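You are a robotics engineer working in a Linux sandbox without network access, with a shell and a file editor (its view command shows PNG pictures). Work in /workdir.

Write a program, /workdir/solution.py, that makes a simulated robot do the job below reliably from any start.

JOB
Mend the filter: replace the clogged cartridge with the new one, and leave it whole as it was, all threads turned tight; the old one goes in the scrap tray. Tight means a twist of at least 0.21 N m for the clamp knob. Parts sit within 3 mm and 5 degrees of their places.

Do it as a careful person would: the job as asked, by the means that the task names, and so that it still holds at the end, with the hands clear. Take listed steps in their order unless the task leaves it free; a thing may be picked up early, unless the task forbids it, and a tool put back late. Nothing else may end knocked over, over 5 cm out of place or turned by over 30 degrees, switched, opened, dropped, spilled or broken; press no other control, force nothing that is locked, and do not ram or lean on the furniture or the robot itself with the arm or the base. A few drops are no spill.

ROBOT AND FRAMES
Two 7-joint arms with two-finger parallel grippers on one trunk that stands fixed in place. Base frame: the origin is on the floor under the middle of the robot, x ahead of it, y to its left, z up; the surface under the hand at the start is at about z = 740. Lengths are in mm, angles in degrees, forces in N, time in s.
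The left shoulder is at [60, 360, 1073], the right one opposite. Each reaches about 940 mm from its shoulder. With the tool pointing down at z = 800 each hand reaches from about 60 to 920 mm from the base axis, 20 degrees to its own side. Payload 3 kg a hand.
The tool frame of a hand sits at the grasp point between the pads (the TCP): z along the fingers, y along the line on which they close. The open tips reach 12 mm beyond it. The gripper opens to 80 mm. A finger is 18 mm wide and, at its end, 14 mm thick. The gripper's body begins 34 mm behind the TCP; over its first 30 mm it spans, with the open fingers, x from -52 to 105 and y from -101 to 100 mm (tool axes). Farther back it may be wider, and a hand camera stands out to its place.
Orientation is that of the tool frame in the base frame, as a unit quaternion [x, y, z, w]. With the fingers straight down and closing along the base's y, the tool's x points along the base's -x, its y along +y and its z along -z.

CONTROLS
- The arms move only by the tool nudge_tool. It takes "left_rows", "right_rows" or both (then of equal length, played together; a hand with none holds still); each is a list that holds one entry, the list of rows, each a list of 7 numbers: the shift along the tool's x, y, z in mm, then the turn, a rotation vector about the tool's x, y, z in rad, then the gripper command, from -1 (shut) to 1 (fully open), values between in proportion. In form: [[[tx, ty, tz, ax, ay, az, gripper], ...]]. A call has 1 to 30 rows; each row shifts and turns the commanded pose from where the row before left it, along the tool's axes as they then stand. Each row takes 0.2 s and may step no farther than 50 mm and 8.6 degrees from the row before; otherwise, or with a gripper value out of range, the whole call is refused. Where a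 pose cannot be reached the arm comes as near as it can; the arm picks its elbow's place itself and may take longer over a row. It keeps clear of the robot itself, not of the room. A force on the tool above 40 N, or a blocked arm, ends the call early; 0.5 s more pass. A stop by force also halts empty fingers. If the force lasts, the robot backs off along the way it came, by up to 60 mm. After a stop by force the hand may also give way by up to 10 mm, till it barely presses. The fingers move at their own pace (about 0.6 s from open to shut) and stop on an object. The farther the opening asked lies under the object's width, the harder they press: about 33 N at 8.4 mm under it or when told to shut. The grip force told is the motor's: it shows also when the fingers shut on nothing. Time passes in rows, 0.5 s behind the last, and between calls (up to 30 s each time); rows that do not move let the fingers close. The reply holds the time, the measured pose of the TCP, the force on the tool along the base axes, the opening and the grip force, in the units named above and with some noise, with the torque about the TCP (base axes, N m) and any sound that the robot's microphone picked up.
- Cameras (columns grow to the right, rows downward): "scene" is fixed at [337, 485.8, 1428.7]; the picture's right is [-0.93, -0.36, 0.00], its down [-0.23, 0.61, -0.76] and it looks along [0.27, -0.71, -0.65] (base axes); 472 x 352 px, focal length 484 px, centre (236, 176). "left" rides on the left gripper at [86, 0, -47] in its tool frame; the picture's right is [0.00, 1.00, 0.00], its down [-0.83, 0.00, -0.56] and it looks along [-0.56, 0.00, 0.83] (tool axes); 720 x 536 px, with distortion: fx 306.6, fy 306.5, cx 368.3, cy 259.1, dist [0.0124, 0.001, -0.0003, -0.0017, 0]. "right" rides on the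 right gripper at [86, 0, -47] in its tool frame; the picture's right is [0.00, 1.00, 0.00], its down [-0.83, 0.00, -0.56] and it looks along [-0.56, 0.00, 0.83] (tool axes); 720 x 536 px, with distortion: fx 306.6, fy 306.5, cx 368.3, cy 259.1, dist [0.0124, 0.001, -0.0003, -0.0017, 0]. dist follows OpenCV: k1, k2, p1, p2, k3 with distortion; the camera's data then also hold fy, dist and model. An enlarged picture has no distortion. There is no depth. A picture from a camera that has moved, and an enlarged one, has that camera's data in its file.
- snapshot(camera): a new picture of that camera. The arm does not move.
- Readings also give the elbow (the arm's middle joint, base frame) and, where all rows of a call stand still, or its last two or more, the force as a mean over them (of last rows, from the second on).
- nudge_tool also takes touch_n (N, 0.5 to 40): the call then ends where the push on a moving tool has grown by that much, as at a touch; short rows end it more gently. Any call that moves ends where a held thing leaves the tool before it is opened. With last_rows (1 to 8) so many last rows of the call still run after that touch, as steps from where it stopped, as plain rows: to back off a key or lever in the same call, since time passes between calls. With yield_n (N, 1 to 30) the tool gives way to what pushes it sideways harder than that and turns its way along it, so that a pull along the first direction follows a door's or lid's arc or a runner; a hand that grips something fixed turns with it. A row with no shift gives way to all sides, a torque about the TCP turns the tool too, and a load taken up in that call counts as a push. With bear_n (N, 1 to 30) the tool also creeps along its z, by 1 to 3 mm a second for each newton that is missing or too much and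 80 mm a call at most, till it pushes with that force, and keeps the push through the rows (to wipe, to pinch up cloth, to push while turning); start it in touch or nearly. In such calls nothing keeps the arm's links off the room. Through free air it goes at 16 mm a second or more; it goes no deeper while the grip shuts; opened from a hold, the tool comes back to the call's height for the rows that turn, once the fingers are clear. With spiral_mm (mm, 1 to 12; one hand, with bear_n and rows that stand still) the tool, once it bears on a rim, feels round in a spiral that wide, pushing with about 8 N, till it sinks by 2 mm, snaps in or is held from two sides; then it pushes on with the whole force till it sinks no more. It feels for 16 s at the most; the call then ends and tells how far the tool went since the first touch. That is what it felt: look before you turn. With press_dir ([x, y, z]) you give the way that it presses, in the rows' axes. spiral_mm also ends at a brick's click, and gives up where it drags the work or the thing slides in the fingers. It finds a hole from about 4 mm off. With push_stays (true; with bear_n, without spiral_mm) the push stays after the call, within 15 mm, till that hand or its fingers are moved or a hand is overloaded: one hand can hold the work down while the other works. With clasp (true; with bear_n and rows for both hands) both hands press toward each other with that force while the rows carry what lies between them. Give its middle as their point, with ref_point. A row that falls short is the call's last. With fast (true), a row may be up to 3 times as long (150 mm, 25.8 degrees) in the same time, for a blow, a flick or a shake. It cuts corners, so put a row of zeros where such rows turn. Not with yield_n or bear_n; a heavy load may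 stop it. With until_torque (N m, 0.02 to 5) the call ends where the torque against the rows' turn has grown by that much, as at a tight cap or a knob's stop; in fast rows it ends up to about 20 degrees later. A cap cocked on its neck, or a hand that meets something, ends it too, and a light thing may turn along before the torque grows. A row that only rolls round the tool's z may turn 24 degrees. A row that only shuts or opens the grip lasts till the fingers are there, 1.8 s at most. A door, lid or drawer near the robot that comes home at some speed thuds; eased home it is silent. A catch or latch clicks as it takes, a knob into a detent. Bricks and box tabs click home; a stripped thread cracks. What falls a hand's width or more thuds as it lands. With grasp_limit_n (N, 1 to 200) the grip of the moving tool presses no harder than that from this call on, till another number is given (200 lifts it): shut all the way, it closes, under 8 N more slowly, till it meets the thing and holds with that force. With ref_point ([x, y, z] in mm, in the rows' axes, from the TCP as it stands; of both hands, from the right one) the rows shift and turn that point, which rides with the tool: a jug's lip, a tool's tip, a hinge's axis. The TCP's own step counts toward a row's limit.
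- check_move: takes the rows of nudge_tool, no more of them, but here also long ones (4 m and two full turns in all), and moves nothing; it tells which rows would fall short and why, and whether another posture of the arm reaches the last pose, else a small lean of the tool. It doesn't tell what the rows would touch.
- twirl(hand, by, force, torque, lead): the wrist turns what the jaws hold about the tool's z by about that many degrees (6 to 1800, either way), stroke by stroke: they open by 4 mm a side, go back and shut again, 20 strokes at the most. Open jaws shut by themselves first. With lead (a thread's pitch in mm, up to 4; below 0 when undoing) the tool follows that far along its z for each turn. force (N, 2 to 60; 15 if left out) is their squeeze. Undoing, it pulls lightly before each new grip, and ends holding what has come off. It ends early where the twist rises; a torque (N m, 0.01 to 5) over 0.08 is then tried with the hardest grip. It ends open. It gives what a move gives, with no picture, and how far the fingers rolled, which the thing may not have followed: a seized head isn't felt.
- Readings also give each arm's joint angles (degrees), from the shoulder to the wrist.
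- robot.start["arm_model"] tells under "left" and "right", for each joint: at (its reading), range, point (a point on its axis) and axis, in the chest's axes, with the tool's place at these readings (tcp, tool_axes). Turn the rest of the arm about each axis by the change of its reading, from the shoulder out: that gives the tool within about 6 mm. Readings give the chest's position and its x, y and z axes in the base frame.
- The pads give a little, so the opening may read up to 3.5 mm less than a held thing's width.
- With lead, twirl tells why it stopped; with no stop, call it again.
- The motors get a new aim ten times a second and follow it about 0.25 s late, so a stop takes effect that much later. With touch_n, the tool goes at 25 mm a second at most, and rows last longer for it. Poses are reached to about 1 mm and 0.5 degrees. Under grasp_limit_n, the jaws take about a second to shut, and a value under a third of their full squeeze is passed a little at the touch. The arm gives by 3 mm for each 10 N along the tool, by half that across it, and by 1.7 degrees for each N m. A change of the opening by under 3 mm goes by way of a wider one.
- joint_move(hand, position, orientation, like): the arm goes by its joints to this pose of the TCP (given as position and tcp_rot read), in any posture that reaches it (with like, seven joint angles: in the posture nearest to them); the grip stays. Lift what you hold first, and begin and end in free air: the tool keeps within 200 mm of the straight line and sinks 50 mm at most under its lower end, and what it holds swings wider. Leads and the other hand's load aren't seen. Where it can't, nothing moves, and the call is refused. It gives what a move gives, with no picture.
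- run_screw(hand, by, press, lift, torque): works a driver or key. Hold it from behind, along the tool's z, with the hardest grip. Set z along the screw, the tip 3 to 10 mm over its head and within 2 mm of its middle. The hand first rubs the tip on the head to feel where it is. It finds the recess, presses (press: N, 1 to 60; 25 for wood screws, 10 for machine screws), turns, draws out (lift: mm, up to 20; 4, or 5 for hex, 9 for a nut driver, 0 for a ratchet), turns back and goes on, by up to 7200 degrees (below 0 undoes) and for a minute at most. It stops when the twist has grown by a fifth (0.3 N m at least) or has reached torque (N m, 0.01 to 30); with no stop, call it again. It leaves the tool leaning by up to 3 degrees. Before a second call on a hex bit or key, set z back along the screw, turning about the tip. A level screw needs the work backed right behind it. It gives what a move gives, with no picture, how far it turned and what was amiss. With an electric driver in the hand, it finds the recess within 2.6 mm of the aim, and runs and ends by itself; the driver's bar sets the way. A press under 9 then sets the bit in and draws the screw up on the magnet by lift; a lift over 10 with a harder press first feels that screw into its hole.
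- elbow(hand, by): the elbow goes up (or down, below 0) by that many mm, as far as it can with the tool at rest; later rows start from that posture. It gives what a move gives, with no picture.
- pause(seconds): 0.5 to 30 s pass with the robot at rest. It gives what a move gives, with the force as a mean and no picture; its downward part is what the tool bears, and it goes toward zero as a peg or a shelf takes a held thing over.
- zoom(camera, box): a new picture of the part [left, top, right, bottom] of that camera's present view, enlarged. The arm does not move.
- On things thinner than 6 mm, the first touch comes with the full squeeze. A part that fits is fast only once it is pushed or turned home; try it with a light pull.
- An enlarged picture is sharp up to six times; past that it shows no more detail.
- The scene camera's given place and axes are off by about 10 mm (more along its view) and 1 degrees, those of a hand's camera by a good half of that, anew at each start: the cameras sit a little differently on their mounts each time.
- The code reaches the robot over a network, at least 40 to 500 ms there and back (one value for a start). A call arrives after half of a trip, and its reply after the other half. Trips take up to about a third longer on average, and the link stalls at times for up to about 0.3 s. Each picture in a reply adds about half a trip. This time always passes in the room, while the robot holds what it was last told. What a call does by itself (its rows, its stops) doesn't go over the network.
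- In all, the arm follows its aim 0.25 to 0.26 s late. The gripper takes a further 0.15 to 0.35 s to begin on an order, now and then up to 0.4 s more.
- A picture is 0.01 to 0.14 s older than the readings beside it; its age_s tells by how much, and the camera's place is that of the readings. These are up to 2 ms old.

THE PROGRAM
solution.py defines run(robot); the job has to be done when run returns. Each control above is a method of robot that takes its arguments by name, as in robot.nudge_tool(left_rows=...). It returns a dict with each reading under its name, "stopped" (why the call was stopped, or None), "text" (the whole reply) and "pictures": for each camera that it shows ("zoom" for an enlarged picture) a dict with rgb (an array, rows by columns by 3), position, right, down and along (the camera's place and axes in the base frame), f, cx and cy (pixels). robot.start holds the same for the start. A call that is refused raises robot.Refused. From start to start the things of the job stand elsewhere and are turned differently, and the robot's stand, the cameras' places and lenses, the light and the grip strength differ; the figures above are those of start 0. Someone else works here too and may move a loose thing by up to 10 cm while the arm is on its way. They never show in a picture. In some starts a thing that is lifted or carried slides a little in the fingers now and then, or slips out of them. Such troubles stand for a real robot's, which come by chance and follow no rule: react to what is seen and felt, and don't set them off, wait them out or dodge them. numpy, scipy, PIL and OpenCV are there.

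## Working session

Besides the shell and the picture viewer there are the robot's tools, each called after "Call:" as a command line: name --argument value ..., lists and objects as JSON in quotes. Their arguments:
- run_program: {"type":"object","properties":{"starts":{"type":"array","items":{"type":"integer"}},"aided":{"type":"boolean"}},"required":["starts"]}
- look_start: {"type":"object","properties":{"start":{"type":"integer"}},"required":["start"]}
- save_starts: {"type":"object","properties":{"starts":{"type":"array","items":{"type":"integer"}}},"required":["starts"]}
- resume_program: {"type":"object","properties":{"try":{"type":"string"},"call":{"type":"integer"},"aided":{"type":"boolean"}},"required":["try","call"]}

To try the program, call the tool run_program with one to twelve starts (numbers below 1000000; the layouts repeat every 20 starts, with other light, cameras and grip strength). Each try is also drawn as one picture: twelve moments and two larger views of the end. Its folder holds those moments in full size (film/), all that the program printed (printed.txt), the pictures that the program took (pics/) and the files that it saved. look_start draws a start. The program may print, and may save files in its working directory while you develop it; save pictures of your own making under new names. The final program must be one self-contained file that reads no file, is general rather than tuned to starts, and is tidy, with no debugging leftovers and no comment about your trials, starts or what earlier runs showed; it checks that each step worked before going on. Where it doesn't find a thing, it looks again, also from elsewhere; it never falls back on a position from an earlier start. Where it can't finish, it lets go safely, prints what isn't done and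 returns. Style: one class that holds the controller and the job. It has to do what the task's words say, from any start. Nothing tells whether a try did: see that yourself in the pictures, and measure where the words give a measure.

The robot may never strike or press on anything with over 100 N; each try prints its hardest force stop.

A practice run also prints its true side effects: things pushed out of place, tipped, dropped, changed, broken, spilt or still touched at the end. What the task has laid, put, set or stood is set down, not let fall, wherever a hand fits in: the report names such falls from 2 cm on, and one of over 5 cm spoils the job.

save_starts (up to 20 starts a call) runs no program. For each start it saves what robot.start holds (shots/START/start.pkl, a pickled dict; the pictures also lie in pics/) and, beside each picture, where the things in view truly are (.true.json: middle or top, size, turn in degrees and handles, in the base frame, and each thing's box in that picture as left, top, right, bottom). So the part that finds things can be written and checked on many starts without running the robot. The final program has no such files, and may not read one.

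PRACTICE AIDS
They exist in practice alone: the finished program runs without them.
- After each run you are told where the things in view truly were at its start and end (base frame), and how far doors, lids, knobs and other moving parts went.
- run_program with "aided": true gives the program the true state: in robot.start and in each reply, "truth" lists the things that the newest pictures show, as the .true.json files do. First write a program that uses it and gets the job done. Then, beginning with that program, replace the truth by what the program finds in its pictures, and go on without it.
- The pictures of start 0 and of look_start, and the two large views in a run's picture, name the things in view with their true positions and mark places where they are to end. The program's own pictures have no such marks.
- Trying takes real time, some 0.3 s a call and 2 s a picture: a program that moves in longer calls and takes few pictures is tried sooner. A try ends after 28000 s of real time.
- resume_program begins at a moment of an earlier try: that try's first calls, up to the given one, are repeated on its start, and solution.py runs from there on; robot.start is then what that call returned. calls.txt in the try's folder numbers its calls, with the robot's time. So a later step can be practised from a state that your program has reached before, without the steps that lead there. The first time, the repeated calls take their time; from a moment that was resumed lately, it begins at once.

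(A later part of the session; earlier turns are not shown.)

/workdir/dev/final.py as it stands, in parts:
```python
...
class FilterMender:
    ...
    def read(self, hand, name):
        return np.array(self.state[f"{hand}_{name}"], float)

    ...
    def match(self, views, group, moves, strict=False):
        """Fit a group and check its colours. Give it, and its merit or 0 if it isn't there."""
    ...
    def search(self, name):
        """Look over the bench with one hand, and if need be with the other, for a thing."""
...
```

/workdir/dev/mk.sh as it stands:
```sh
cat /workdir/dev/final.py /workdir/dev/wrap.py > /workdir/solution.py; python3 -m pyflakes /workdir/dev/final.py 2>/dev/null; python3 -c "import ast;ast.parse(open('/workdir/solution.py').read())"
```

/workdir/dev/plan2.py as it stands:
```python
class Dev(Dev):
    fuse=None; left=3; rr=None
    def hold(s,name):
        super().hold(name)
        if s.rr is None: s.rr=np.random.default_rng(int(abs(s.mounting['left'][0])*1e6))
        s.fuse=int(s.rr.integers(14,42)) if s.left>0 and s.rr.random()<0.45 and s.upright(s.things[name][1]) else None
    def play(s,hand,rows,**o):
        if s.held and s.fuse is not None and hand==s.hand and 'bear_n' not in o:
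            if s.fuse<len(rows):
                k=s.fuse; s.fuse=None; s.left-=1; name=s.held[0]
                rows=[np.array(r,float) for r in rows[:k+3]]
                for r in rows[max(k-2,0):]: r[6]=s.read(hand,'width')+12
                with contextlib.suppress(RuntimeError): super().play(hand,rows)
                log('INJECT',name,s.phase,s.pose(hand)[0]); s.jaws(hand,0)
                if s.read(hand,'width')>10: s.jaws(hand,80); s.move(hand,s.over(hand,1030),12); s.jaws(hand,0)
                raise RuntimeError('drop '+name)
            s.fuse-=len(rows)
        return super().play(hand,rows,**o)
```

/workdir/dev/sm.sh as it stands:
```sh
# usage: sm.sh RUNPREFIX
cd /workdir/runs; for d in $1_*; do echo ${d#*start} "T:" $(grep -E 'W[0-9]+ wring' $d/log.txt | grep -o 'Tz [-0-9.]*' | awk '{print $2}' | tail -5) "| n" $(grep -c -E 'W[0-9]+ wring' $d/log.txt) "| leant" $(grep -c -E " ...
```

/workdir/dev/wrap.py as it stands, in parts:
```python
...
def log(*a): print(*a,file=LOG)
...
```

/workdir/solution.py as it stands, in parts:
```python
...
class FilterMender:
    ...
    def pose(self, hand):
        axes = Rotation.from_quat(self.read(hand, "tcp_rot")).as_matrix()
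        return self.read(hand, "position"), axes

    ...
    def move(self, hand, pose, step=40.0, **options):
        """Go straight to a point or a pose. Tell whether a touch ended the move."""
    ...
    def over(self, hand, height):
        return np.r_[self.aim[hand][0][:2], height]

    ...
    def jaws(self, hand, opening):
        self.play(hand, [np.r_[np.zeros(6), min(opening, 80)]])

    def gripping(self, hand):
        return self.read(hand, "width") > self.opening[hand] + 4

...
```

```bash
cd /workdir; for r in 404 405; do awk '/STEP scrap/,/STEP mount plate/' runs/036_start$r/log.txt | grep -E "choose|load|locate|on_rod|OFFSET|thread_on<mount" | sed 's/ W[0-9]* / /; s/stopped in row.*TOUCH[^j]*/TOUCH /' | cut -c1-135; done; grep -B8 -A3 "MISHAP" runs/036_start404/log.txt | cut -c1-170
```

```text
   choose old 53 [(0, -35.0)] [array([-1., 30.]), array([41., 17.])]
   locate old True [594.8 -65.5 795. ] ERR [ 0.8 -0.5  0. ] tilt 0
   load old [-31.   -0.6  44. ] ERR [-0.2 -0.5 -0.6] tilt 0
   load old [-31.3  -0.1  43.9] ERR [13.2 11.3 16.6] tilt 35
   load old [-30.9  -0.6  44.3] ERR [ 0.3 -0.4 -0.1] tilt 0
   locate old True [ 563.1 -255.5  744. ] ERR [ 0.1 -0.5  0. ] tilt 0
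   choose new 53 [(0, -35.0)] [array([142.,  15.]), array([-1., 30.])]
   locate new True [719.  -98.7 740. ] ERR [ 0.  -0.7  0. ] tilt 0
   load new [-29.9   0.2  42.4] ERR [0.1 0.2 0.7] tilt 0
   load new [-29.7  -0.3  42.2] ERR [ 0.  -0.8  0.4] tilt 0
   locate base True [594.8 -65.7 740. ] ERR [ 0.8 -0.7  0. ] tilt 0
   load new [-29.8  -0.7  42.1] ERR [ 0.1 -0.5  0.4] tilt 0
   locate base True [594.9 -66.  740. ] ERR [ 0.9 -1.   0. ] tilt 0
OFFSET
188 t484 move<thread_on<mount r [594.7 -63.2 856.3] [ -1. -35.] F [ 0.  -0.7 -0.3] Tz -0.02 w 41.7 g 37 TOUCH j [13 47 15 81  4 85 26]
189 t490 thread_on<mount r [595.  -62.9 847.6] [ -1. -35.] F [-1.2  0.9  0.2] Tz 0.02 w 41.7 g 37 j [13 48 15 81  4 84 26]
190 t492 move<thread_on<mount r [595.2 -62.7 846.9] [ -1. -35.] F [-0.5  0.8 -0.8] Tz 0.0 w 41.7 g 37 TOUCH j [13 48 15 81  4 84 26]
196 snap right look<on_rod<on_rod
   locate base True [595.4 -62.9 740. ] ERR [-0.6 -0.9  0. ] tilt 0
   on_rod new True [595.1 -63.3 795. ] ERR [ 0.1 -0.3  0. ] tilt 0
   choose old 53 [(0, -35.0)] [array([ 1., 30.]), array([43., 18.])]
   locate old True [ 484.4 -107.8  795. ] ERR [1.4 0.2 0. ] tilt 0
   load old [-32.4   0.2  45.1] ERR [ 0.3 -0.2 -0.7] tilt 0
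   load old [-33.1   0.4  44.7] ERR [13.9 12.8 16.6] tilt 35
   load old [-32.6   0.   44.7] ERR [ 0.7  1.1 -0.6] tilt 0
   locate old True [ 513.4 -254.   744. ] ERR [0.4 1.  0. ] tilt 0
   choose new 53 [(0, -35.0)] [array([-35.,  22.]), array([ 1., 30.])]
   locate new True [ 618.  -106.4  740. ] ERR [-0.  -0.4  0. ] tilt 0
   load new [-31.    0.1  43.6] ERR [ 0.2 -0.4 -0.6] tilt 0
   load new [-31.1  -0.3  43.4] ERR [ 0.9  0.2 -0.8] tilt 0
   locate base True [ 484.5 -108.1  740. ] ERR [ 0.5 -0.1  0. ] tilt 0
   load new [-31.    0.1  43.2] ERR [ 0.2  0.6 -0.5] tilt 0
   locate base True [ 484.3 -108.1  740. ] ERR [ 0.3 -0.1  0. ] tilt 0
OFFSET
184 t456 move<thread_on<mount r [ 483.3 -105.7  856.9] [  1. -35.] F [ 0.2 -0.9  0.6] Tz 0.01 w 40.5 g 40 TOUCH j [  5  29  22 114   5 
185 t462 thread_on<mount r [ 483.  -105.7  851.2] [  1. -35.] F [ 0.5  0.3 -0.3] Tz 0.01 w 40.5 g 39 j [  5  29  22 114   5  70  24]
186 t463 move<thread_on<mount r [ 483.7 -105.6  848. ] [  1. -35.] F [-0.2 -0.3  0.3] Tz -0.02 w 40.5 g 40 TOUCH j [  6  30  22 114   5
192 snap right look<on_rod<on_rod
   locate base True [ 483.4 -105.3  740. ] ERR [ 0.4 -0.3  0. ] tilt 0
   on_rod new True [ 484.  -105.4  795. ] ERR [-0.   0.6  0. ] tilt 0
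STEP mount hood
   choose hood 73 [(0, 0)] [array([ 4., 30.]), array([-1., 30.])]
219 t558 W663 move<travel<travel r [664.7  50.7 936.9] [4. 0.] F [ 0.4 -0.   0.2] Tz 0.0 w 75.6 g 0 j [ 24  41  13  79 -10  61  35]
220 snap right look<sight<approach
    match hood  0.93 1.0 OK [664.7  49.5 740. ]
   locate hood True [664.7  49.5 740. ] ERR [-0.3 -0.5  0. ] tilt 0
221 t560 W665 move<take<fetch r [664.7  50.5 937. ] [4. 0.] F [-0.1 -0.1  0.2] Tz 0.02 w 75.6 g 0 j [ 24  41  13  79 -10  61  35]
222 t566 W669 move<feel<take r [664.8  50.7 840.4] [4. 0.] F [-0.3 -0.1  0.3] Tz 0.01 w 75.6 g 0 stopped in row 21 (right hand): TOUCH; the commanded pose now lies on the
MISHAP something is in the right hand's way
RECOVER set() ['new', 'plate']
223 t568 W672 let_go<recover<recover r [664.4  50.3 840.5] [4. 0.] F [-0.3 -0.1  0.3] Tz -0.03 w 75.6 g 0 j [ 25  49  12  80 -11  52  36]
224 t572 W674 move<let_go<recover r [664.1  50.5 937.9] [ 4. -0.] F [-0.4 -0.  -0.5] Tz 0.02 w 75.6 g 0 j [ 25  41  12  79 -10  62  35]
```

```bash
cd /workdir; cp dev/final.py dev/final_v8.py; sh dev/mk.sh
```

```text
(no output)
```

Call:
run_program --starts '[412,413,414,415,416,417,418,419,420,421,422,423]'

```text
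start 412: the program ran to its end; ended at 758 s after 343 calls; force stops 0; side effects: none; picture: runs/037_start412/film.png
truly, at the start (base frame, mm): filter base middle [537.0, 73.0, 817.0], turned -38.0 degrees; new cartridge middle [639.0, 130.0, 770.0], turned -91.0 degrees; filter hood middle [537.0, 73.0, 839.0], turned -38.0 degrees; clamp knob middle [537.0, 73.0, 897.0], turned -38.0 degrees; scrap top [515.0, -105.0, 744.0], turned -90.0 degrees; yellow thermometer middle [580.0, -350.0, 861.0], turned -90.0 degrees; bulb condenser middle [666.0, -350.0, 850.0], turned -90.0 degrees; dropping funnel middle [502.0, -350.0, 846.0], turned -90.0 degrees; glassware holder middle [580.0, -350.0, 782.0], turned -90.0 degrees; scrap tray middle [515.0, -105.0, 754.0], turned -90.0 degrees; leaflet middle [805.0, 111.0, 873.0], turned -89.0 degrees
truly, at the end (base frame, mm): filter base middle [537.0, 72.0, 817.0], turned -41.0 degrees; filter hood middle [536.0, 71.0, 839.0], turned -40.0 degrees; clamp knob middle [537.0, 72.0, 897.0], turned 112.0 degrees; clogged cartridge middle [514.0, -106.0, 774.0], turned 7.0 degrees; scrap top [515.0, -105.0, 744.0], turned -90.0 degrees; dropping funnel middle [502.0, -350.0, 846.0], turned -90.0 degrees; yellow thermometer middle [580.0, -350.0, 861.0], turned -90.0 degrees; bulb condenser middle [666.0, -350.0, 850.0], turned -90.0 degrees; glassware holder middle [580.0, -350.0, 782.0], turned -90.0 degrees
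The filter is mended.

start 413: the program ran to its end; ended at 857 s after 390 calls; force stops 0; side effects: none; picture: runs/037_start413/film.png
truly, at the start (base frame, mm): filter base middle [554.0, -66.0, 817.0], turned -143.0 degrees; new cartridge middle [590.0, 99.0, 770.0], turned 171.0 degrees; filter hood middle [554.0, -66.0, 839.0], turned -143.0 degrees; clamp knob middle [554.0, -66.0, 897.0], turned -143.0 degrees; scrap top [515.0, -205.0, 744.0], turned -90.0 degrees; dropping funnel middle [502.0, -450.0, 846.0], turned -90.0 degrees; yellow thermometer middle [580.0, -450.0, 861.0], turned -90.0 degrees; leaflet middle [744.0, -35.0, 873.0], turned -94.0 degrees; bulb condenser middle [666.0, -450.0, 850.0], turned -90.0 degrees; scrap tray middle [515.0, -205.0, 754.0], turned -90.0 degrees; glassware holder middle [580.0, -450.0, 782.0], turned -90.0 degrees
truly, at the end (base frame, mm): filter base middle [552.0, -69.0, 817.0], turned -145.0 degrees; filter hood middle [552.0, -70.0, 839.0], turned -145.0 degrees; clamp knob middle [552.0, -69.0, 897.0], turned 113.0 degrees; clogged cartridge middle [516.0, -206.0, 774.0], turned 65.0 degrees; scrap top [515.0, -205.0, 744.0], turned -90.0 degrees; dropping funnel middle [502.0, -450.0, 846.0], turned -90.0 degrees; yellow thermometer middle [580.0, -450.0, 861.0], turned -90.0 degrees; bulb condenser middle [666.0, -450.0, 850.0], turned -90.0 degrees; glassware holder middle [580.0, -450.0, 782.0], turned -90.0 degrees
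remove knob 36: Trying again, as the new has slipped out.
The filter is mended.

start 414: the program ran to its end; ended at 924 s after 379 calls; force stops 0; side effects: none; picture: runs/037_start414/film.png
truly, at the start (base frame, mm): filter base middle [621.0, 43.0, 817.0], turned -144.0 degrees; new cartridge middle [630.0, 151.0, 770.0], turned 3.0 degrees; filter hood middle [621.0, 43.0, 839.0], turned -144.0 degrees; clamp knob middle [621.0, 43.0, 897.0], turned -144.0 degrees; scrap top [515.0, -105.0, 744.0], turned -90.0 degrees; dropping funnel middle [502.0, -350.0, 846.0], turned -90.0 degrees; yellow thermometer middle [580.0, -350.0, 861.0], turned -90.0 degrees; bulb condenser middle [666.0, -350.0, 850.0], turned -90.0 degrees; scrap tray middle [515.0, -105.0, 754.0], turned -90.0 degrees
truly, at the end (base frame, mm): filter base middle [620.0, 45.0, 817.0], turned -144.0 degrees; filter hood middle [620.0, 45.0, 839.0], turned -151.0 degrees; clamp knob middle [620.0, 45.0, 897.0], turned -127.0 degrees; clogged cartridge middle [520.0, -105.0, 774.0], turned 148.0 degrees; scrap top [515.0, -105.0, 744.0], turned -90.0 degrees; dropping funnel middle [502.0, -350.0, 846.0], turned -90.0 degrees; yellow thermometer middle [580.0, -350.0, 861.0], turned -90.0 degrees; bulb condenser middle [666.0, -350.0, 850.0], turned -90.0 degrees; glassware holder middle [580.0, -350.0, 782.0], turned -90.0 degrees
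remove plate 159: Trying again, as the plate has slipped out.
mount hood 262: Trying again, as something is in the right hand's way.
The filter is mended.

start 415: the program ran to its end; ended at 834 s after 330 calls; force stops 0; side effects: none; picture: runs/037_start415/film.png
truly, at the start (base frame, mm): filter base middle [609.0, -8.0, 817.0], turned -103.0 degrees; new cartridge middle [581.0, 253.0, 770.0], turned -18.0 degrees; filter hood middle [609.0, -8.0, 839.0], turned -103.0 degrees; clamp knob middle [609.0, -8.0, 897.0], turned -103.0 degrees; scrap top [515.0, -205.0, 744.0], turned -90.0 degrees; dropping funnel middle [502.0, -450.0, 846.0], turned -90.0 degrees; yellow thermometer middle [580.0, -450.0, 861.0], turned -90.0 degrees; scrap tray middle [515.0, -205.0, 754.0], turned -90.0 degrees; bulb condenser middle [666.0, -450.0, 850.0], turned -90.0 degrees; glassware holder middle [580.0, -450.0, 782.0], turned -90.0 degrees; leaflet middle [809.0, -41.0, 873.0], turned -93.0 degrees
truly, at the end (base frame, mm): filter base middle [610.0, -7.0, 817.0], turned -103.0 degrees; filter hood middle [609.0, -6.0, 839.0], turned -102.0 degrees; clamp knob middle [610.0, -7.0, 897.0], turned 53.0 degrees; clogged cartridge middle [514.0, -206.0, 774.0], turned 138.0 degrees; scrap top [515.0, -205.0, 744.0], turned -90.0 degrees; dropping funnel middle [502.0, -450.0, 846.0], turned -90.0 degrees; yellow thermometer middle [580.0, -450.0, 861.0], turned -90.0 degrees; bulb condenser middle [666.0, -450.0, 850.0], turned -90.0 degrees; glassware holder middle [580.0, -450.0, 782.0], turned -90.0 degrees
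The filter is mended.

start 416: the program ran to its end; ended at 806 s after 316 calls; force stops 0; side effects: none; picture: runs/037_start416/film.png
truly, at the start (base frame, mm): filter base middle [543.0, 151.0, 817.0], turned -100.0 degrees; new cartridge middle [708.0, 201.0, 770.0], turned -10.0 degrees; filter hood middle [543.0, 151.0, 839.0], turned -100.0 degrees; clamp knob middle [543.0, 151.0, 897.0], turned -100.0 degrees; scrap top [630.0, -34.0, 744.0], turned -29.0 degrees; scrap tray middle [630.0, -34.0, 754.0], turned -29.0 degrees; leaflet middle [836.0, -56.0, 873.0], turned -90.0 degrees; dropping funnel middle [502.0, -500.0, 846.0], turned -90.0 degrees; yellow thermometer middle [580.0, -500.0, 861.0], turned -90.0 degrees
truly, at the end (base frame, mm): filter base middle [549.0, 157.0, 817.0], turned -107.0 degrees; filter hood middle [550.0, 156.0, 839.0], turned -108.0 degrees; clamp knob middle [549.0, 157.0, 897.0], turned -13.0 degrees; clogged cartridge middle [629.0, -32.0, 774.0], turned -67.0 degrees; scrap top [630.0, -34.0, 744.0], turned -29.0 degrees; dropping funnel middle [502.0, -500.0, 846.0], turned -90.0 degrees; yellow thermometer middle [580.0, -500.0, 861.0], turned -90.0 degrees; bulb condenser middle [666.0, -500.0, 850.0], turned -90.0 degrees; glassware holder middle [580.0, -500.0, 782.0], turned -90.0 degrees
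The filter is mended.

start 417: the program ran to its end; ended at 785 s after 352 calls; force stops 0; side effects: none; picture: runs/037_start417/film.png
truly, at the start (base frame, mm): filter base middle [642.0, 130.0, 817.0], turned -78.0 degrees; new cartridge middle [523.0, 196.0, 770.0], turned -105.0 degrees; filter hood middle [642.0, 130.0, 839.0], turned -78.0 degrees; clamp knob middle [642.0, 130.0, 897.0], turned -78.0 degrees; scrap top [565.0, -105.0, 744.0], turned -90.0 degrees; yellow thermometer middle [630.0, -350.0, 861.0], turned -90.0 degrees; dropping funnel middle [552.0, -350.0, 846.0], turned -90.0 degrees; bulb condenser middle [716.0, -350.0, 850.0], turned -90.0 degrees; scrap tray middle [565.0, -105.0, 754.0], turned -90.0 degrees; glassware holder middle [630.0, -350.0, 782.0], turned -90.0 degrees
truly, at the end (base frame, mm): filter base middle [642.0, 129.0, 817.0], turned -78.0 degrees; filter hood middle [642.0, 130.0, 839.0], turned -79.0 degrees; clamp knob middle [642.0, 129.0, 897.0], turned 115.0 degrees; clogged cartridge middle [568.0, -106.0, 774.0], turned 104.0 degrees; scrap top [565.0, -105.0, 744.0], turned -90.0 degrees; dropping funnel middle [552.0, -350.0, 846.0], turned -90.0 degrees; yellow thermometer middle [630.0, -350.0, 861.0], turned -90.0 degrees; bulb condenser middle [716.0, -350.0, 850.0], turned -90.0 degrees
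The filter is mended.

start 418: the program ran to its end; ended at 727 s after 324 calls; force stops 0; side effects: none; picture: runs/037_start418/film.png
truly, at the start (base frame, mm): filter base middle [616.0, -93.0, 817.0], turned -12.0 degrees; new cartridge middle [714.0, 67.0, 770.0], turned 157.0 degrees; filter hood middle [616.0, -93.0, 839.0], turned -12.0 degrees; clamp knob middle [616.0, -93.0, 897.0], turned -12.0 degrees; scrap top [515.0, -305.0, 744.0], turned -90.0 degrees; dropping funnel middle [502.0, -550.0, 846.0], turned -90.0 degrees; yellow thermometer middle [580.0, -550.0, 861.0], turned -90.0 degrees; scrap tray middle [515.0, -305.0, 754.0], turned -90.0 degrees; bulb condenser middle [666.0, -550.0, 850.0], turned -90.0 degrees; leaflet middle [823.0, -197.0, 873.0], turned -91.0 degrees
truly, at the end (base frame, mm): filter base middle [617.0, -90.0, 817.0], turned -13.0 degrees; filter hood middle [616.0, -90.0, 839.0], turned -12.0 degrees; clamp knob middle [617.0, -90.0, 897.0], turned 53.0 degrees; clogged cartridge middle [516.0, -304.0, 774.0], turned -76.0 degrees; scrap top [515.0, -305.0, 744.0], turned -90.0 degrees; dropping funnel middle [502.0, -550.0, 846.0], turned -90.0 degrees; yellow thermometer middle [580.0, -550.0, 861.0], turned -90.0 degrees; bulb condenser middle [666.0, -550.0, 850.0], turned -90.0 degrees; hose plug middle [350.0, 450.0, 747.0], turned -180.0 degrees; hose plug middle [395.0, 495.0, 747.0], turned -180.0 degrees; hose plug middle [305.0, 415.0, 747.0], turned -180.0 degrees; scrap tray middle [515.0, -305.0, 754.0], turned -90.0 degrees
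The filter is mended.

start 419: the program ran to its end; ended at 727 s after 336 calls; force stops 0; side effects: none; picture: runs/037_start419/film.png
truly, at the start (base frame, mm): filter base middle [540.0, 46.0, 817.0], turned -108.0 degrees; new cartridge middle [649.0, 157.0, 770.0], turned 90.0 degrees; filter hood middle [540.0, 46.0, 839.0], turned -108.0 degrees; clamp knob middle [540.0, 46.0, 897.0], turned -108.0 degrees; scrap top [567.0, -124.0, 744.0], turned 129.0 degrees; leaflet middle [823.0, -176.0, 873.0], turned -88.0 degrees; scrap tray middle [567.0, -124.0, 754.0], turned 129.0 degrees; yellow thermometer middle [580.0, -550.0, 861.0], turned -90.0 degrees; dropping funnel middle [502.0, -550.0, 846.0], turned -90.0 degrees; bulb condenser middle [666.0, -550.0, 850.0], turned -90.0 degrees; glassware holder middle [580.0, -550.0, 782.0], turned -90.0 degrees
truly, at the end (base frame, mm): filter base middle [541.0, 42.0, 817.0], turned -108.0 degrees; filter hood middle [541.0, 42.0, 839.0], turned -107.0 degrees; clamp knob middle [541.0, 42.0, 897.0], turned -132.0 degrees; clogged cartridge middle [567.0, -125.0, 774.0], turned -118.0 degrees; scrap top [567.0, -124.0, 744.0], turned 129.0 degrees; dropping funnel middle [502.0, -550.0, 846.0], turned -90.0 degrees; yellow thermometer middle [580.0, -550.0, 861.0], turned -90.0 degrees; bulb condenser middle [666.0, -550.0, 850.0], turned -90.0 degrees
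remove plate 126: Trying again, as the plate has slipped out.
The filter is mended.

start 420: the program ran to its end; ended at 873 s after 358 calls; force stops 0; side effects: none; picture: runs/037_start420/film.png
truly, at the start (base frame, mm): filter base middle [636.0, -99.0, 817.0], turned -97.0 degrees; new cartridge middle [590.0, 101.0, 770.0], turned 17.0 degrees; filter hood middle [636.0, -99.0, 839.0], turned -97.0 degrees; clamp knob middle [636.0, -99.0, 897.0], turned -97.0 degrees; scrap top [565.0, -255.0, 744.0], turned -90.0 degrees; dropping funnel middle [552.0, -500.0, 846.0], turned -90.0 degrees; yellow thermometer middle [630.0, -500.0, 861.0], turned -90.0 degrees; scrap tray middle [565.0, -255.0, 754.0], turned -90.0 degrees; leaflet middle [840.0, -16.0, 873.0], turned -88.0 degrees; bulb condenser middle [716.0, -500.0, 850.0], turned -90.0 degrees; glassware holder middle [630.0, -500.0, 782.0], turned -90.0 degrees
truly, at the end (base frame, mm): filter base middle [639.0, -101.0, 817.0], turned -98.0 degrees; filter hood middle [638.0, -101.0, 839.0], turned -97.0 degrees; clamp knob middle [639.0, -101.0, 897.0], turned 117.0 degrees; clogged cartridge middle [566.0, -254.0, 774.0], turned -5.0 degrees; scrap top [565.0, -255.0, 744.0], turned -90.0 degrees; dropping funnel middle [552.0, -500.0, 846.0], turned -90.0 degrees; yellow thermometer middle [630.0, -500.0, 861.0], turned -90.0 degrees; bulb condenser middle [716.0, -500.0, 850.0], turned -90.0 degrees
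The filter is mended.

start 421: the program ran to its end; ended at 691 s after 326 calls; force stops 0; side effects: none; picture: runs/037_start421/film.png
truly, at the start (base frame, mm): filter base middle [556.0, 2.0, 817.0], turned -141.0 degrees; new cartridge middle [651.0, 118.0, 770.0], turned 84.0 degrees; filter hood middle [556.0, 2.0, 839.0], turned -141.0 degrees; clamp knob middle [556.0, 2.0, 897.0], turned -141.0 degrees; scrap top [565.0, -205.0, 744.0], turned -90.0 degrees; scrap tray middle [565.0, -205.0, 754.0], turned -90.0 degrees; dropping funnel middle [552.0, -450.0, 846.0], turned -90.0 degrees; yellow thermometer middle [630.0, -450.0, 861.0], turned -90.0 degrees; bulb condenser middle [716.0, -450.0, 850.0], turned -90.0 degrees; leaflet middle [868.0, 137.0, 873.0], turned -91.0 degrees; glassware holder middle [630.0, -450.0, 782.0], turned -90.0 degrees
truly, at the end (base frame, mm): filter base middle [558.0, -1.0, 817.0], turned -138.0 degrees; filter hood middle [557.0, -2.0, 839.0], turned -137.0 degrees; clamp knob middle [558.0, -1.0, 897.0], turned 70.0 degrees; clogged cartridge middle [564.0, -204.0, 774.0], turned 170.0 degrees; scrap top [565.0, -205.0, 744.0], turned -90.0 degrees; dropping funnel middle [552.0, -450.0, 846.0], turned -90.0 degrees; yellow thermometer middle [630.0, -450.0, 861.0], turned -90.0 degrees; bulb condenser middle [716.0, -450.0, 850.0], turned -90.0 degrees
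The filter is mended.

start 422: the program ran to its end; ended at 742 s after 340 calls; force stops 0; side effects: none; picture: runs/037_start422/film.png
truly, at the start (base frame, mm): filter base middle [584.0, 180.0, 817.0], turned -109.0 degrees; new cartridge middle [609.0, 36.0, 770.0], turned -79.0 degrees; filter hood middle [584.0, 180.0, 839.0], turned -109.0 degrees; clamp knob middle [584.0, 180.0, 897.0], turned -109.0 degrees; scrap top [565.0, -155.0, 744.0], turned -90.0 degrees; yellow thermometer middle [630.0, -400.0, 861.0], turned -90.0 degrees; leaflet middle [787.0, -52.0, 873.0], turned -83.0 degrees; dropping funnel middle [552.0, -400.0, 846.0], turned -90.0 degrees; scrap tray middle [565.0, -155.0, 754.0], turned -90.0 degrees; bulb condenser middle [716.0, -400.0, 850.0], turned -90.0 degrees; glassware holder middle [630.0, -400.0, 782.0], turned -90.0 degrees
truly, at the end (base frame, mm): filter base middle [585.0, 181.0, 817.0], turned -111.0 degrees; filter hood middle [586.0, 180.0, 839.0], turned -110.0 degrees; clamp knob middle [585.0, 181.0, 897.0], turned 172.0 degrees; clogged cartridge middle [565.0, -157.0, 774.0], turned 77.0 degrees; scrap top [565.0, -155.0, 744.0], turned -90.0 degrees; dropping funnel middle [552.0, -400.0, 846.0], turned -90.0 degrees; yellow thermometer middle [630.0, -400.0, 861.0], turned -90.0 degrees; bulb condenser middle [716.0, -400.0, 850.0], turned -90.0 degrees; glassware holder middle [630.0, -400.0, 782.0], turned -90.0 degrees
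The filter is mended.

start 423: the program ran to its end; ended at 780 s after 348 calls; force stops 0; side effects: none; picture: runs/037_start423/film.png
truly, at the start (base frame, mm): filter base middle [609.0, 14.0, 817.0], turned -82.0 degrees; new cartridge middle [654.0, 275.0, 770.0], turned 87.0 degrees; filter hood middle [609.0, 14.0, 839.0], turned -82.0 degrees; clamp knob middle [609.0, 14.0, 897.0], turned -82.0 degrees; scrap top [515.0, -155.0, 744.0], turned -90.0 degrees; yellow thermometer middle [580.0, -400.0, 861.0], turned -90.0 degrees; dropping funnel middle [502.0, -400.0, 846.0], turned -90.0 degrees; scrap tray middle [515.0, -155.0, 754.0], turned -90.0 degrees; bulb condenser middle [666.0, -400.0, 850.0], turned -90.0 degrees; leaflet middle [806.0, 92.0, 873.0], turned -93.0 degrees; glassware holder middle [580.0, -400.0, 782.0], turned -90.0 degrees
truly, at the end (base frame, mm): filter base middle [612.0, 14.0, 817.0], turned -82.0 degrees; filter hood middle [612.0, 14.0, 839.0], turned -81.0 degrees; clamp knob middle [612.0, 14.0, 897.0], turned 106.0 degrees; clogged cartridge middle [518.0, -155.0, 774.0], turned -122.0 degrees; scrap top [515.0, -155.0, 744.0], turned -90.0 degrees; dropping funnel middle [502.0, -400.0, 846.0], turned -90.0 degrees; yellow thermometer middle [580.0, -400.0, 861.0], turned -90.0 degrees; bulb condenser middle [666.0, -400.0, 850.0], turned -90.0 degrees; glassware holder middle [580.0, -400.0, 782.0], turned -90.0 degrees
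mount new 172: Trying again, as the new isn't between the fingers.
The filter is mended.
```

```bash
cd /workdir; for r in 413 414 419; do echo == $r; grep -B9 -A2 -m1 "MISHAP" runs/037_start$r/log.txt | grep -v "match\|snap" | sed 's/ W[0-9]* / /; s/ j \[.*//' | cut -c1-200; done; python3 - <<'EOF'
import glob,re,collections
import numpy as np
for f in sorted(glob.glob('runs/037_start*/log.txt')):
    L=open(f).read().split('\n'); out=[]; name=None
    for l in L:
        m=re.match(r'\s+choose (\w+) (\d+) \[\(0, (\S+)\)\] (.*)',l)
        if m:
            name=m[1]
            if name in('old','new'): out.append(f"{name}:{m[2]}/{m[3]} "+','.join(x.replace(' ','') for x in re.findall(r'\[([^\[\]]*)\]\)',m[4])).replace('.',''))
        m=re.search(r'jaws<grip<take .* w (\S+) g (\d+)',l)
        if m: out.append(f"{name[0]}g{m[2]}")
    sp=sum(' thread_on<mount' in l for l in L)
    print(f[14:17],*out,'spirals',sp)
EOF
```

```text
== 413
31 t60 move<settle<take r [589.2  98.2 791.9] [-4.  0.] F [-0.3 -0.   0. ] Tz 0.01 w 58.0 g 0
32 t62 jaws<grip<take r [589.2  98.3 792. ] [-4.  0.] F [ 0.1  0.  -0.1] Tz 0.01 w 41.5 g 33
33 t64 move<take<hold_base r [589.1  98.4 803.3] [-4.  0.] F [0.2 0.2 0.1] Tz 0.01 w 41.5 g 34
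34 t68 move<take<hold_base r [588.7  99.4 976.8] [-4.  0.] F [-0.2 -0.1 -0.5] Tz 0.01 w 41.5 g 34
   load new [ 0.6 -1.  51.8]
36 t70 move<travel<travel r [603.9  -1.2 976.1] [8. 0.] F [-0.3 -0.9 -0.4] Tz 0.0 w 32.1 g 0 heard: thud stopped in row 7 (right hand): the held thing left the tool; the commanded pose is now the meas
MISHAP the new has slipped out
RECOVER {'new'} ['old', 'plate', 'hood', 'knob']
37 t72 let_go<recover<recover r [603.1   0.1 975.9] [8. 0.] F [-0.4  0.1  0.1] Tz 0.01 w 32.1 g 0
== 414
   locate plate True [621.5  43.9 855. ]
153 t375 move<take<remove r [621.8  44.4 937. ] [ 6. -0.] F [ 0.1  0.1 -0.2] Tz 0.0 w 35.3 g 0
154 t379 move<feel<take r [620.4  43.3 874.8] [ 6. -0.] F [-0.1 -0.  -0.3] Tz 0.0 w 35.3 g 0
156 t381 move<settle<take r [621.8  44.1 874.9] [ 6. -0.] F [-0.3 -0.2  0.1] Tz -0.01 w 35.3 g 0
157 t382 jaws<grip<take r [621.8  44.1 875. ] [6. 0.] F [0.1 0.2 0.1] Tz -0.01 w 17.4 g 36
158 t385 move<take<remove r [621.4  43.5 887.6] [ 6. -0.] F [-0.1  0.  -0.8] Tz -0.01 w 17.4 g 36
159 t388 move<take<remove r [622.   44.  945.9] [ 6. -0.] F [-0.1 -0.1  0.2] Tz 0.01 w 8.5 g 0 stopped in row 7 (right hand): the held thing left the tool; the commanded pose is now the measured one
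MISHAP the plate has slipped out
RECOVER {'plate'} ['old']
160 t390 let_go<recover<recover r [622.   44.  945.9] [ 6. -0.] F [0.  0.3 0. ] Tz -0.02 w 8.5 g 0
== 419
   locate plate True [540.1  43.2 855. ]
120 t267 move<take<remove l [539.6  42.9 936.9] [-3.  0.] F [ 0.3 -0.1 -0. ] Tz 0.02 w 34.6 g 0
121 t271 move<feel<take l [540.6  43.4 874. ] [-3.  0.] F [0.4 0.  0. ] Tz -0.01 w 34.6 g 0
123 t272 move<settle<take l [539.5  42.7 875.2] [-3.  0.] F [ 0.   0.1 -0.1] Tz 0.0 w 34.6 g 0
124 t273 jaws<grip<take l [539.5  42.8 874.9] [-3.  0.] F [0.3 0.  0.2] Tz -0.01 w 17.3 g 34
125 t276 move<take<remove l [539.6  42.9 886.6] [-3.  0.] F [ 0.3  0.1 -0.9] Tz -0.02 w 17.3 g 34
126 t278 move<take<remove l [539.2  43.1 945.1] [-3.  0.] F [-0.1 -0.3 -0.2] Tz 0.02 w 8.0 g 0
MISHAP the plate has slipped out
RECOVER {'plate'} ['old']
127 t280 let_go<recover<recover l [539.2  43.1 945. ] [-3.  0.] F [0.1 0.2 0.2] Tz 0.03 w 8.0 g 0
412 new:53/0 -5,22 ng37 kg32 hg37 pg35 old:53/-35.0 -3,30,44,18 og38 new:53/-35.0 156,30,-3,30 ng39 pg35 hg38 kg34 spirals 1
413 new:53/0 -4,30 ng33 kg29 hg32 pg35 old:53/-35.0 106,30,-41,17 og33 new:53/-35.0 -176,30,-101,30 ng34 pg33 hg34 kg29 spirals 0
414 new:53/0 42,17 ng36 kg32 hg38 pg36 pg34 old:53/-35.0 111,30,44,18 og35 new:53/-35.0 -73,30,111,30 ng40 pg35 hg38 kg33 spirals 1
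415 kg30 hg34 pg30 old:53/-35.0 78,30,-41,17 og36 new:53/-35.0 -177,28,-79,30 ng32 pg34 hg31 kg36 spirals 1
416 kg28 hg33 pg27 old:53/-35.0 7,30,40,13 og32 new:67/0 -89,28,7,30 ng29 pg32 hg34 kg28 spirals 3
417 new:53/0 5,30 ng36 kg33 hg39 pg32 old:53/-35.0 130,30,-48,17 og40 new:53/-35.0 130,30,130,30 ng39 pg35 hg39 kg33 spirals 1
418 kg43 hg38 pg37 old:53/-35.0 26,30,-38,16 og41 new:53/-35.0 66,30,36,30 ng40 pg35 hg43 kg43 spirals 1
419 kg30 hg34 pg34 pg33 old:53/-35.0 27,30,16,14 og33 new:53/-35.0 -4,30,26,30 ng37 pg33 hg32 kg37 spirals 0
420 new:53/0 -4,30 ng36 kg33 hg40 pg40 old:53/-35.0 -51,30,42,18 og36 new:53/-35.0 -69,30,-51,30 ng40 pg37 hg39 kg33 spirals 3
421 kg28 hg30 pg33 old:53/-35.0 6,30,-43,18 og34 new:53/-35.0 -51,20,6,30 ng31 pg31 hg30 kg33 spirals 0
422 kg34 hg41 pg39 old:53/-35.0 136,30,-38,16 og41 new:53/-35.0 96,12,136,30 ng40 pg36 hg40 kg40 spirals 2
423 kg34 hg40 pg35 old:53/-35.0 79,30,39,17 og38 new:53/-35.0 -158,30,-92,30 new:53/-35.0 -169,24,-92,30 ng39 pg33 hg39 kg34 spirals 2
```

```bash
cd /workdir; python3 - <<'EOF'
import glob,re,collections
import numpy as np
for run in ('023','025','037'):
    C=collections.Counter(); N=collections.Counter()
    for f in sorted(glob.glob(f'runs/{run}_start*/log.txt')):
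        step=None; k=0
        for l in open(f):
            if l.startswith('STEP'):
                if step and 'mount' in step: C[step,k]+=1
                step=l.strip(); k=0
            if ' thread_on<mount' in l: k+=1
    print(run,sorted((a[0][11:],a[1],b) for a,b in C.items()))
EOF
awk '/STEP mount new/,/STEP tighten/' runs/037_start420/log.txt | grep -E "STEP|thread_on<mount" | sed 's/ W[0-9]* / /; s/stopped in row.*TOUCH[^j]*/TOUCH /; s/ j \[.*//' | cut -c1-135; sh dev/sm.sh 037 2>&1 | cut -c1-200 | head -40
```

```text
023 [('hood', 0, 11), ('hood', 1, 1), ('knob', 0, 7), ('knob', 1, 5), ('new', 0, 11), ('new', 1, 1), ('plate', 0, 7), ('plate', 1, 4), ('plate', 2, 1)]
025 [('hood', 0, 12), ('knob', 0, 9), ('knob', 1, 3), ('new', 0, 13), ('plate', 0, 10), ('plate', 1, 4)]
037 [('hood', 0, 13), ('knob', 0, 6), ('knob', 1, 6), ('new', 0, 8), ('new', 1, 5), ('plate', 0, 8), ('plate', 1, 4)]
STEP mount new
211 t516 move<thread_on<mount r [ 638.9 -101.3  857.2] [-50. -35.] F [-1.4 -0.1 -0.6] Tz 0.0 w 40.3 g 37 TOUCH
212 t522 thread_on<mount r [ 639.5 -102.4  849.2] [-50. -35.] F [0.1 0.1 2.9] Tz 0.05 w 40.3 g 37
213 t523 move<thread_on<mount r [ 639.8 -102.5  849.2] [-50. -35.] F [ 0.  -0.7 -0.3] Tz 0.01 w 40.3 g 37 TOUCH
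STEP mount plate
237 t575 move<thread_on<mount r [ 639.3 -101.7  897.6] [-5. -0.] F [-0.2  1.5 -1.2] Tz 0.01 w 17.5 g 37 TOUCH
238 t581 thread_on<mount r [ 639.3 -102.5  880.7] [-5. -0.] F [-1.  -0.3 -1.3] Tz -0.03 w 17.5 g 38
239 t583 move<thread_on<mount r [ 640.1 -103.   876. ] [-5. -0.] F [-0.4  0.7  0.3] Tz -0.01 w 17.5 g 37 TOUCH
STEP mount hood
261 t627 move<thread_on<mount r [ 639.1 -102.4  867.9] [-5. -0.] F [ 2.6 -0.9 -1.8] Tz 0.01 w 58.0 g 39 TOUCH
STEP mount knob
287 t674 move<thread_on<mount r [ 640.4 -101.   917.2] [-75.   0.] F [0.1 0.3 0.8] Tz 0.0 w 31.6 g 33 TOUCH
288 t680 thread_on<mount r [ 639.6 -100.5  913.1] [-75.   0.] F [-2.5 -1.6  2.2] Tz -0.01 w 31.6 g 34
289 t681 move<thread_on<mount r [ 639.2 -100.8  913. ] [-75.  -0.] F [-0.6  0.   0. ] Tz 0.01 w 31.6 g 34 TOUCH
STEP tighten
412 T: 0.39 0.28 0.33 0.36 0.52 | n 6 | leant 0 | | spirals 1 | NO 0 | searches 0
413 T: 0.28 0.22 0.42 0.46 0.5 | n 7 | leant 0 | 1 heard: thud | spirals 0 | NO 0 | searches 12
414 T: 0.3 0.3 0.4 0.42 0.52 | n 8 | leant 0 | | spirals 1 | NO 1 | searches 0
415 T: 0.41 0.42 0.28 0.44 0.51 | n 9 | leant 0 | | spirals 1 | NO 0 | searches 0
416 T: 0.27 0.18 0.43 0.4 0.45 | n 8 | leant 0 | | spirals 3 | NO 0 | searches 0
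417 T: 0.3 0.2 0.41 0.37 0.42 | n 6 | leant 0 | | spirals 1 | NO 0 | searches 0
418 T: 0.35 0.23 0.37 0.41 0.49 | n 7 | leant 0 | | spirals 1 | NO 0 | searches 0
419 T: 0.22 0.36 0.4 0.36 0.51 | n 7 | leant 0 | | spirals 0 | NO 0 | searches 0
420 T: 0.21 0.28 0.28 0.44 0.43 | n 9 | leant 0 | | spirals 3 | NO 0 | searches 0
421 T: 0.11 0.31 0.43 0.38 0.54 | n 6 | leant 0 | | spirals 0 | NO 0 | searches 0
422 T: 0.27 0.41 0.36 0.36 0.53 | n 8 | leant 0 | | spirals 2 | NO 0 | searches 0
423 T: 0.19 0.31 0.34 0.45 0.5 | n 6 | leant 0 | | spirals 2 | NO 1 | searches 6
```

```bash
cd /workdir; grep -E "fallen|grip |STEP|MISHAP|locate base" runs/037_start413/log.txt | head -20 | cut -c1-170; for r in 412 414 415 416 417 418 420 422 423; do if awk '/STEP mount new/,/STEP mount plate/' runs/037_start$r/log.txt | grep -q " thread_on<mount"; then echo == $r; awk '/STEP mount new/,/STEP mount plate/' runs/037_start$r/log.txt | grep -E "settle<|thread_on<mount|locate base|load new|on_rod new" | tail -9 | sed 's/ W[0-9]* / /; s/stopped in row.*TOUCH[^j]*/TOUCH /; s/ Tz.*//' | cut -c1-110; fi; done
```

```text
STEP survey
STEP remove knob
MISHAP the new has slipped out
   locate base True [553.8 -66.3 740. ]
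   fallen new 5 True [533.3 191.3 760.9] axis [0.73, 0.68, 0.0] TRUE None None None
STEP remove knob
   locate base True [553.3 -66.  740. ]
   locate base True [554.7 -67.3 740. ]
   locate base True [552.7 -66.6 740. ]
   locate base True [554.3 -66.5 740. ]
STEP remove hood
STEP remove plate
STEP scrap
STEP mount new
   grip 13.0 left [542.1 199.5 760.9 222.9  30. ] 40 56
   grip 13.0 left [550.9 207.6 760.9 222.9  30. ] 40 56
   locate base True [553.  -67.5 740. ]
   fallen new 5 True [487.8 154.3 770. ] axis [0.0, 0.0, 1.0] TRUE None None None
   locate base True [553.2 -68.1 740. ]
   locate base True [552.5 -67.9 740. ]
== 416
   load new [ 0.7  0.7 65.6]
   locate base True [544.7 156.3 740. ]
182 t450 move<settle<thread_on l [544.6 155.3 876. ] [-89.   0.] F [-0.   0.1 -0.2]
183 t452 move<settle<thread_on l [544.5 155.5 875. ] [-89.   0.] F [0.  0.2 0. ]
184 t454 move<thread_on<mount l [544.  155.6 868.8] [-89.   0.] F [ 0.4  0.5 -0.1]
185 t460 thread_on<mount l [543.6 155.1 861.3] [-89.   0.] F [ 0.  -0.1 -0.4]
186 t461 move<thread_on<mount l [543.6 155.1 861.3] [-89.   0.] F [0.4 0.2 0.9]
   locate base True [545.2 156.2 740. ]
   on_rod new True [544.5 155.7 795. ]
== 417
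215 t465 move<settle<thread_on r [642.4 129.  865.3] [130. -35.] F [ 0.1  0.1 -0.4]
216 t466 move<settle<thread_on r [643.  129.4 864.3] [130. -35.] F [-0.2 -0.2 -0.1]
217 t468 move<settle<thread_on r [641.9 130.3 865.1] [130. -35.] F [ 0.  -0.1 -0.5]
218 t469 move<settle<thread_on r [642.3 129.1 865. ] [130. -35.] F [ 0.  -0.3 -0.4]
219 t471 move<thread_on<mount r [642.8 129.  856.6] [130. -35.] F [ 0.1 -0.5 -0.1]
220 t476 thread_on<mount r [642.1 128.5 849.5] [130. -35.] F [-0.2 -0.1  2. ]
221 t477 move<thread_on<mount r [642.1 128.4 849.5] [130. -35.] F [0.  0.1 0.8]
   locate base True [641.4 129.1 740. ]
   on_rod new True [641.1 128.9 795. ]
== 420
   locate base True [636.5 -99.2 740. ]
208 t511 move<settle<thread_on r [ 639.9 -102.4  865.5] [-50. -35.] F [ 0.3  0.1 -0.7]
209 t512 move<settle<thread_on r [ 638.5 -101.2  864.6] [-50. -35.] F [-0.2  0.2 -0.3]
210 t514 move<settle<thread_on r [ 639.  -101.6  863.5] [-50. -35.] F [ 0.4 -0.4 -0. ]
211 t516 move<thread_on<mount r [ 638.9 -101.3  857.2] [-50. -35.] F [-1.4 -0.1 -0.6]
212 t522 thread_on<mount r [ 639.5 -102.4  849.2] [-50. -35.] F [0.1 0.1 2.9]
213 t523 move<thread_on<mount r [ 639.8 -102.5  849.2] [-50. -35.] F [ 0.  -0.7 -0.3]
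   locate base True [ 637.8 -101.9  740. ]
   on_rod new True [ 637.9 -102.   795. ]
== 422
196 t424 move<settle<thread_on r [584.2 179.9 863.6] [136. -34.] F [-0.   0.1 -0.3]
197 t426 move<settle<thread_on r [584.9 178.9 862.6] [136. -34.] F [-0.1 -0.1 -0.3]
198 t427 move<settle<thread_on r [585.1 180.5 862.3] [136. -34.] F [ 0.4  0.2 -0.4]
199 t428 move<settle<thread_on r [584.5 179.8 863.3] [136. -34.] F [ 0.1  0.  -0.3]
200 t430 move<thread_on<mount r [585.1 180.5 854.9] [136. -34.] F [-1.2  0.6 -0.5]
201 t435 thread_on<mount r [584.8 180.7 848.4] [136. -34.] F [0.  0.3 0.5]
202 t436 move<thread_on<mount r [585.1 181.2 848.3] [136. -34.] F [-0.1  0.   0.4]
   locate base True [585.6 180.9 740. ]
   on_rod new True [585.7 181.2 795. ]
== 423
   locate base True [611.   14.3 740. ]
   load new [-30.4   0.2  41.7]
   locate base True [611.   14.1 740. ]
205 t455 move<settle<thread_on l [610.5  15.1 861.5] [-92. -35.] F [-0.1  0.   0.1]
206 t457 move<thread_on<mount l [610.8  15.9 854.2] [-92. -35.] F [-0.6  0.1  0.2]
207 t462 thread_on<mount l [611.5  15.3 846.9] [-92. -35.] F [0.1 0.3 0.9]
208 t463 move<thread_on<mount l [611.5  15.3 846.9] [-92. -35.] F [ 0.1 -0.3  0.4]
   locate base True [612.4  14.  740. ]
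   on_rod new True [611.7  14.3 795. ]
```

```bash
cd /workdir; python3 - <<'EOF'
p='dev/plan2.py'
s=open(p).read()
s=s.replace("k=s.fuse; s.fuse=None; s.left-=1; name=s.held[0]","k=s.fuse; s.fuse=None; s.left-=1; name=s.held[0]; ask=s.opening[hand]; held,s.held=s.held,None")
s=s.replace("s.pose(hand)[0]); s.jaws(hand,0)","s.pose(hand)[0]); s.jaws(hand,ask)")
s=s.replace("if s.read(hand,'width')>10: s.jaws(hand,80); s.move(hand,s.over(hand,1030),12); s.jaws(hand,0)\n                raise","if s.gripping(hand): s.jaws(hand,80); s.move(hand,s.over(hand,1030),12); s.jaws(hand,ask)\n                s.held=held; raise")
s=s.replace("s.rr.random()<0.45","s.rr.random()<(0.7 if name in('old','new') else 0.2)").replace("integers(14,42)","integers(10,52)")
open(p,'w').write(s)
EOF
cat dev/plan2.py | tail -12; sh dev/mk.sh; cat dev/plan2.py >> solution.py
```

```text
    def play(s,hand,rows,**o):
        if s.held and s.fuse is not None and hand==s.hand and 'bear_n' not in o:
            if s.fuse<len(rows):
                k=s.fuse; s.fuse=None; s.left-=1; name=s.held[0]; ask=s.opening[hand]; held,s.held=s.held,None
                rows=[np.array(r,float) for r in rows[:k+3]]
                for r in rows[max(k-2,0):]: r[6]=s.read(hand,'width')+12
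                with contextlib.suppress(RuntimeError): super().play(hand,rows)
                log('INJECT',name,s.phase,s.pose(hand)[0]); s.jaws(hand,ask)
                if s.gripping(hand): s.jaws(hand,80); s.move(hand,s.over(hand,1030),12); s.jaws(hand,ask)
                s.held=held; raise RuntimeError('drop '+name)
            s.fuse-=len(rows)
        return super().play(hand,rows,**o)
```

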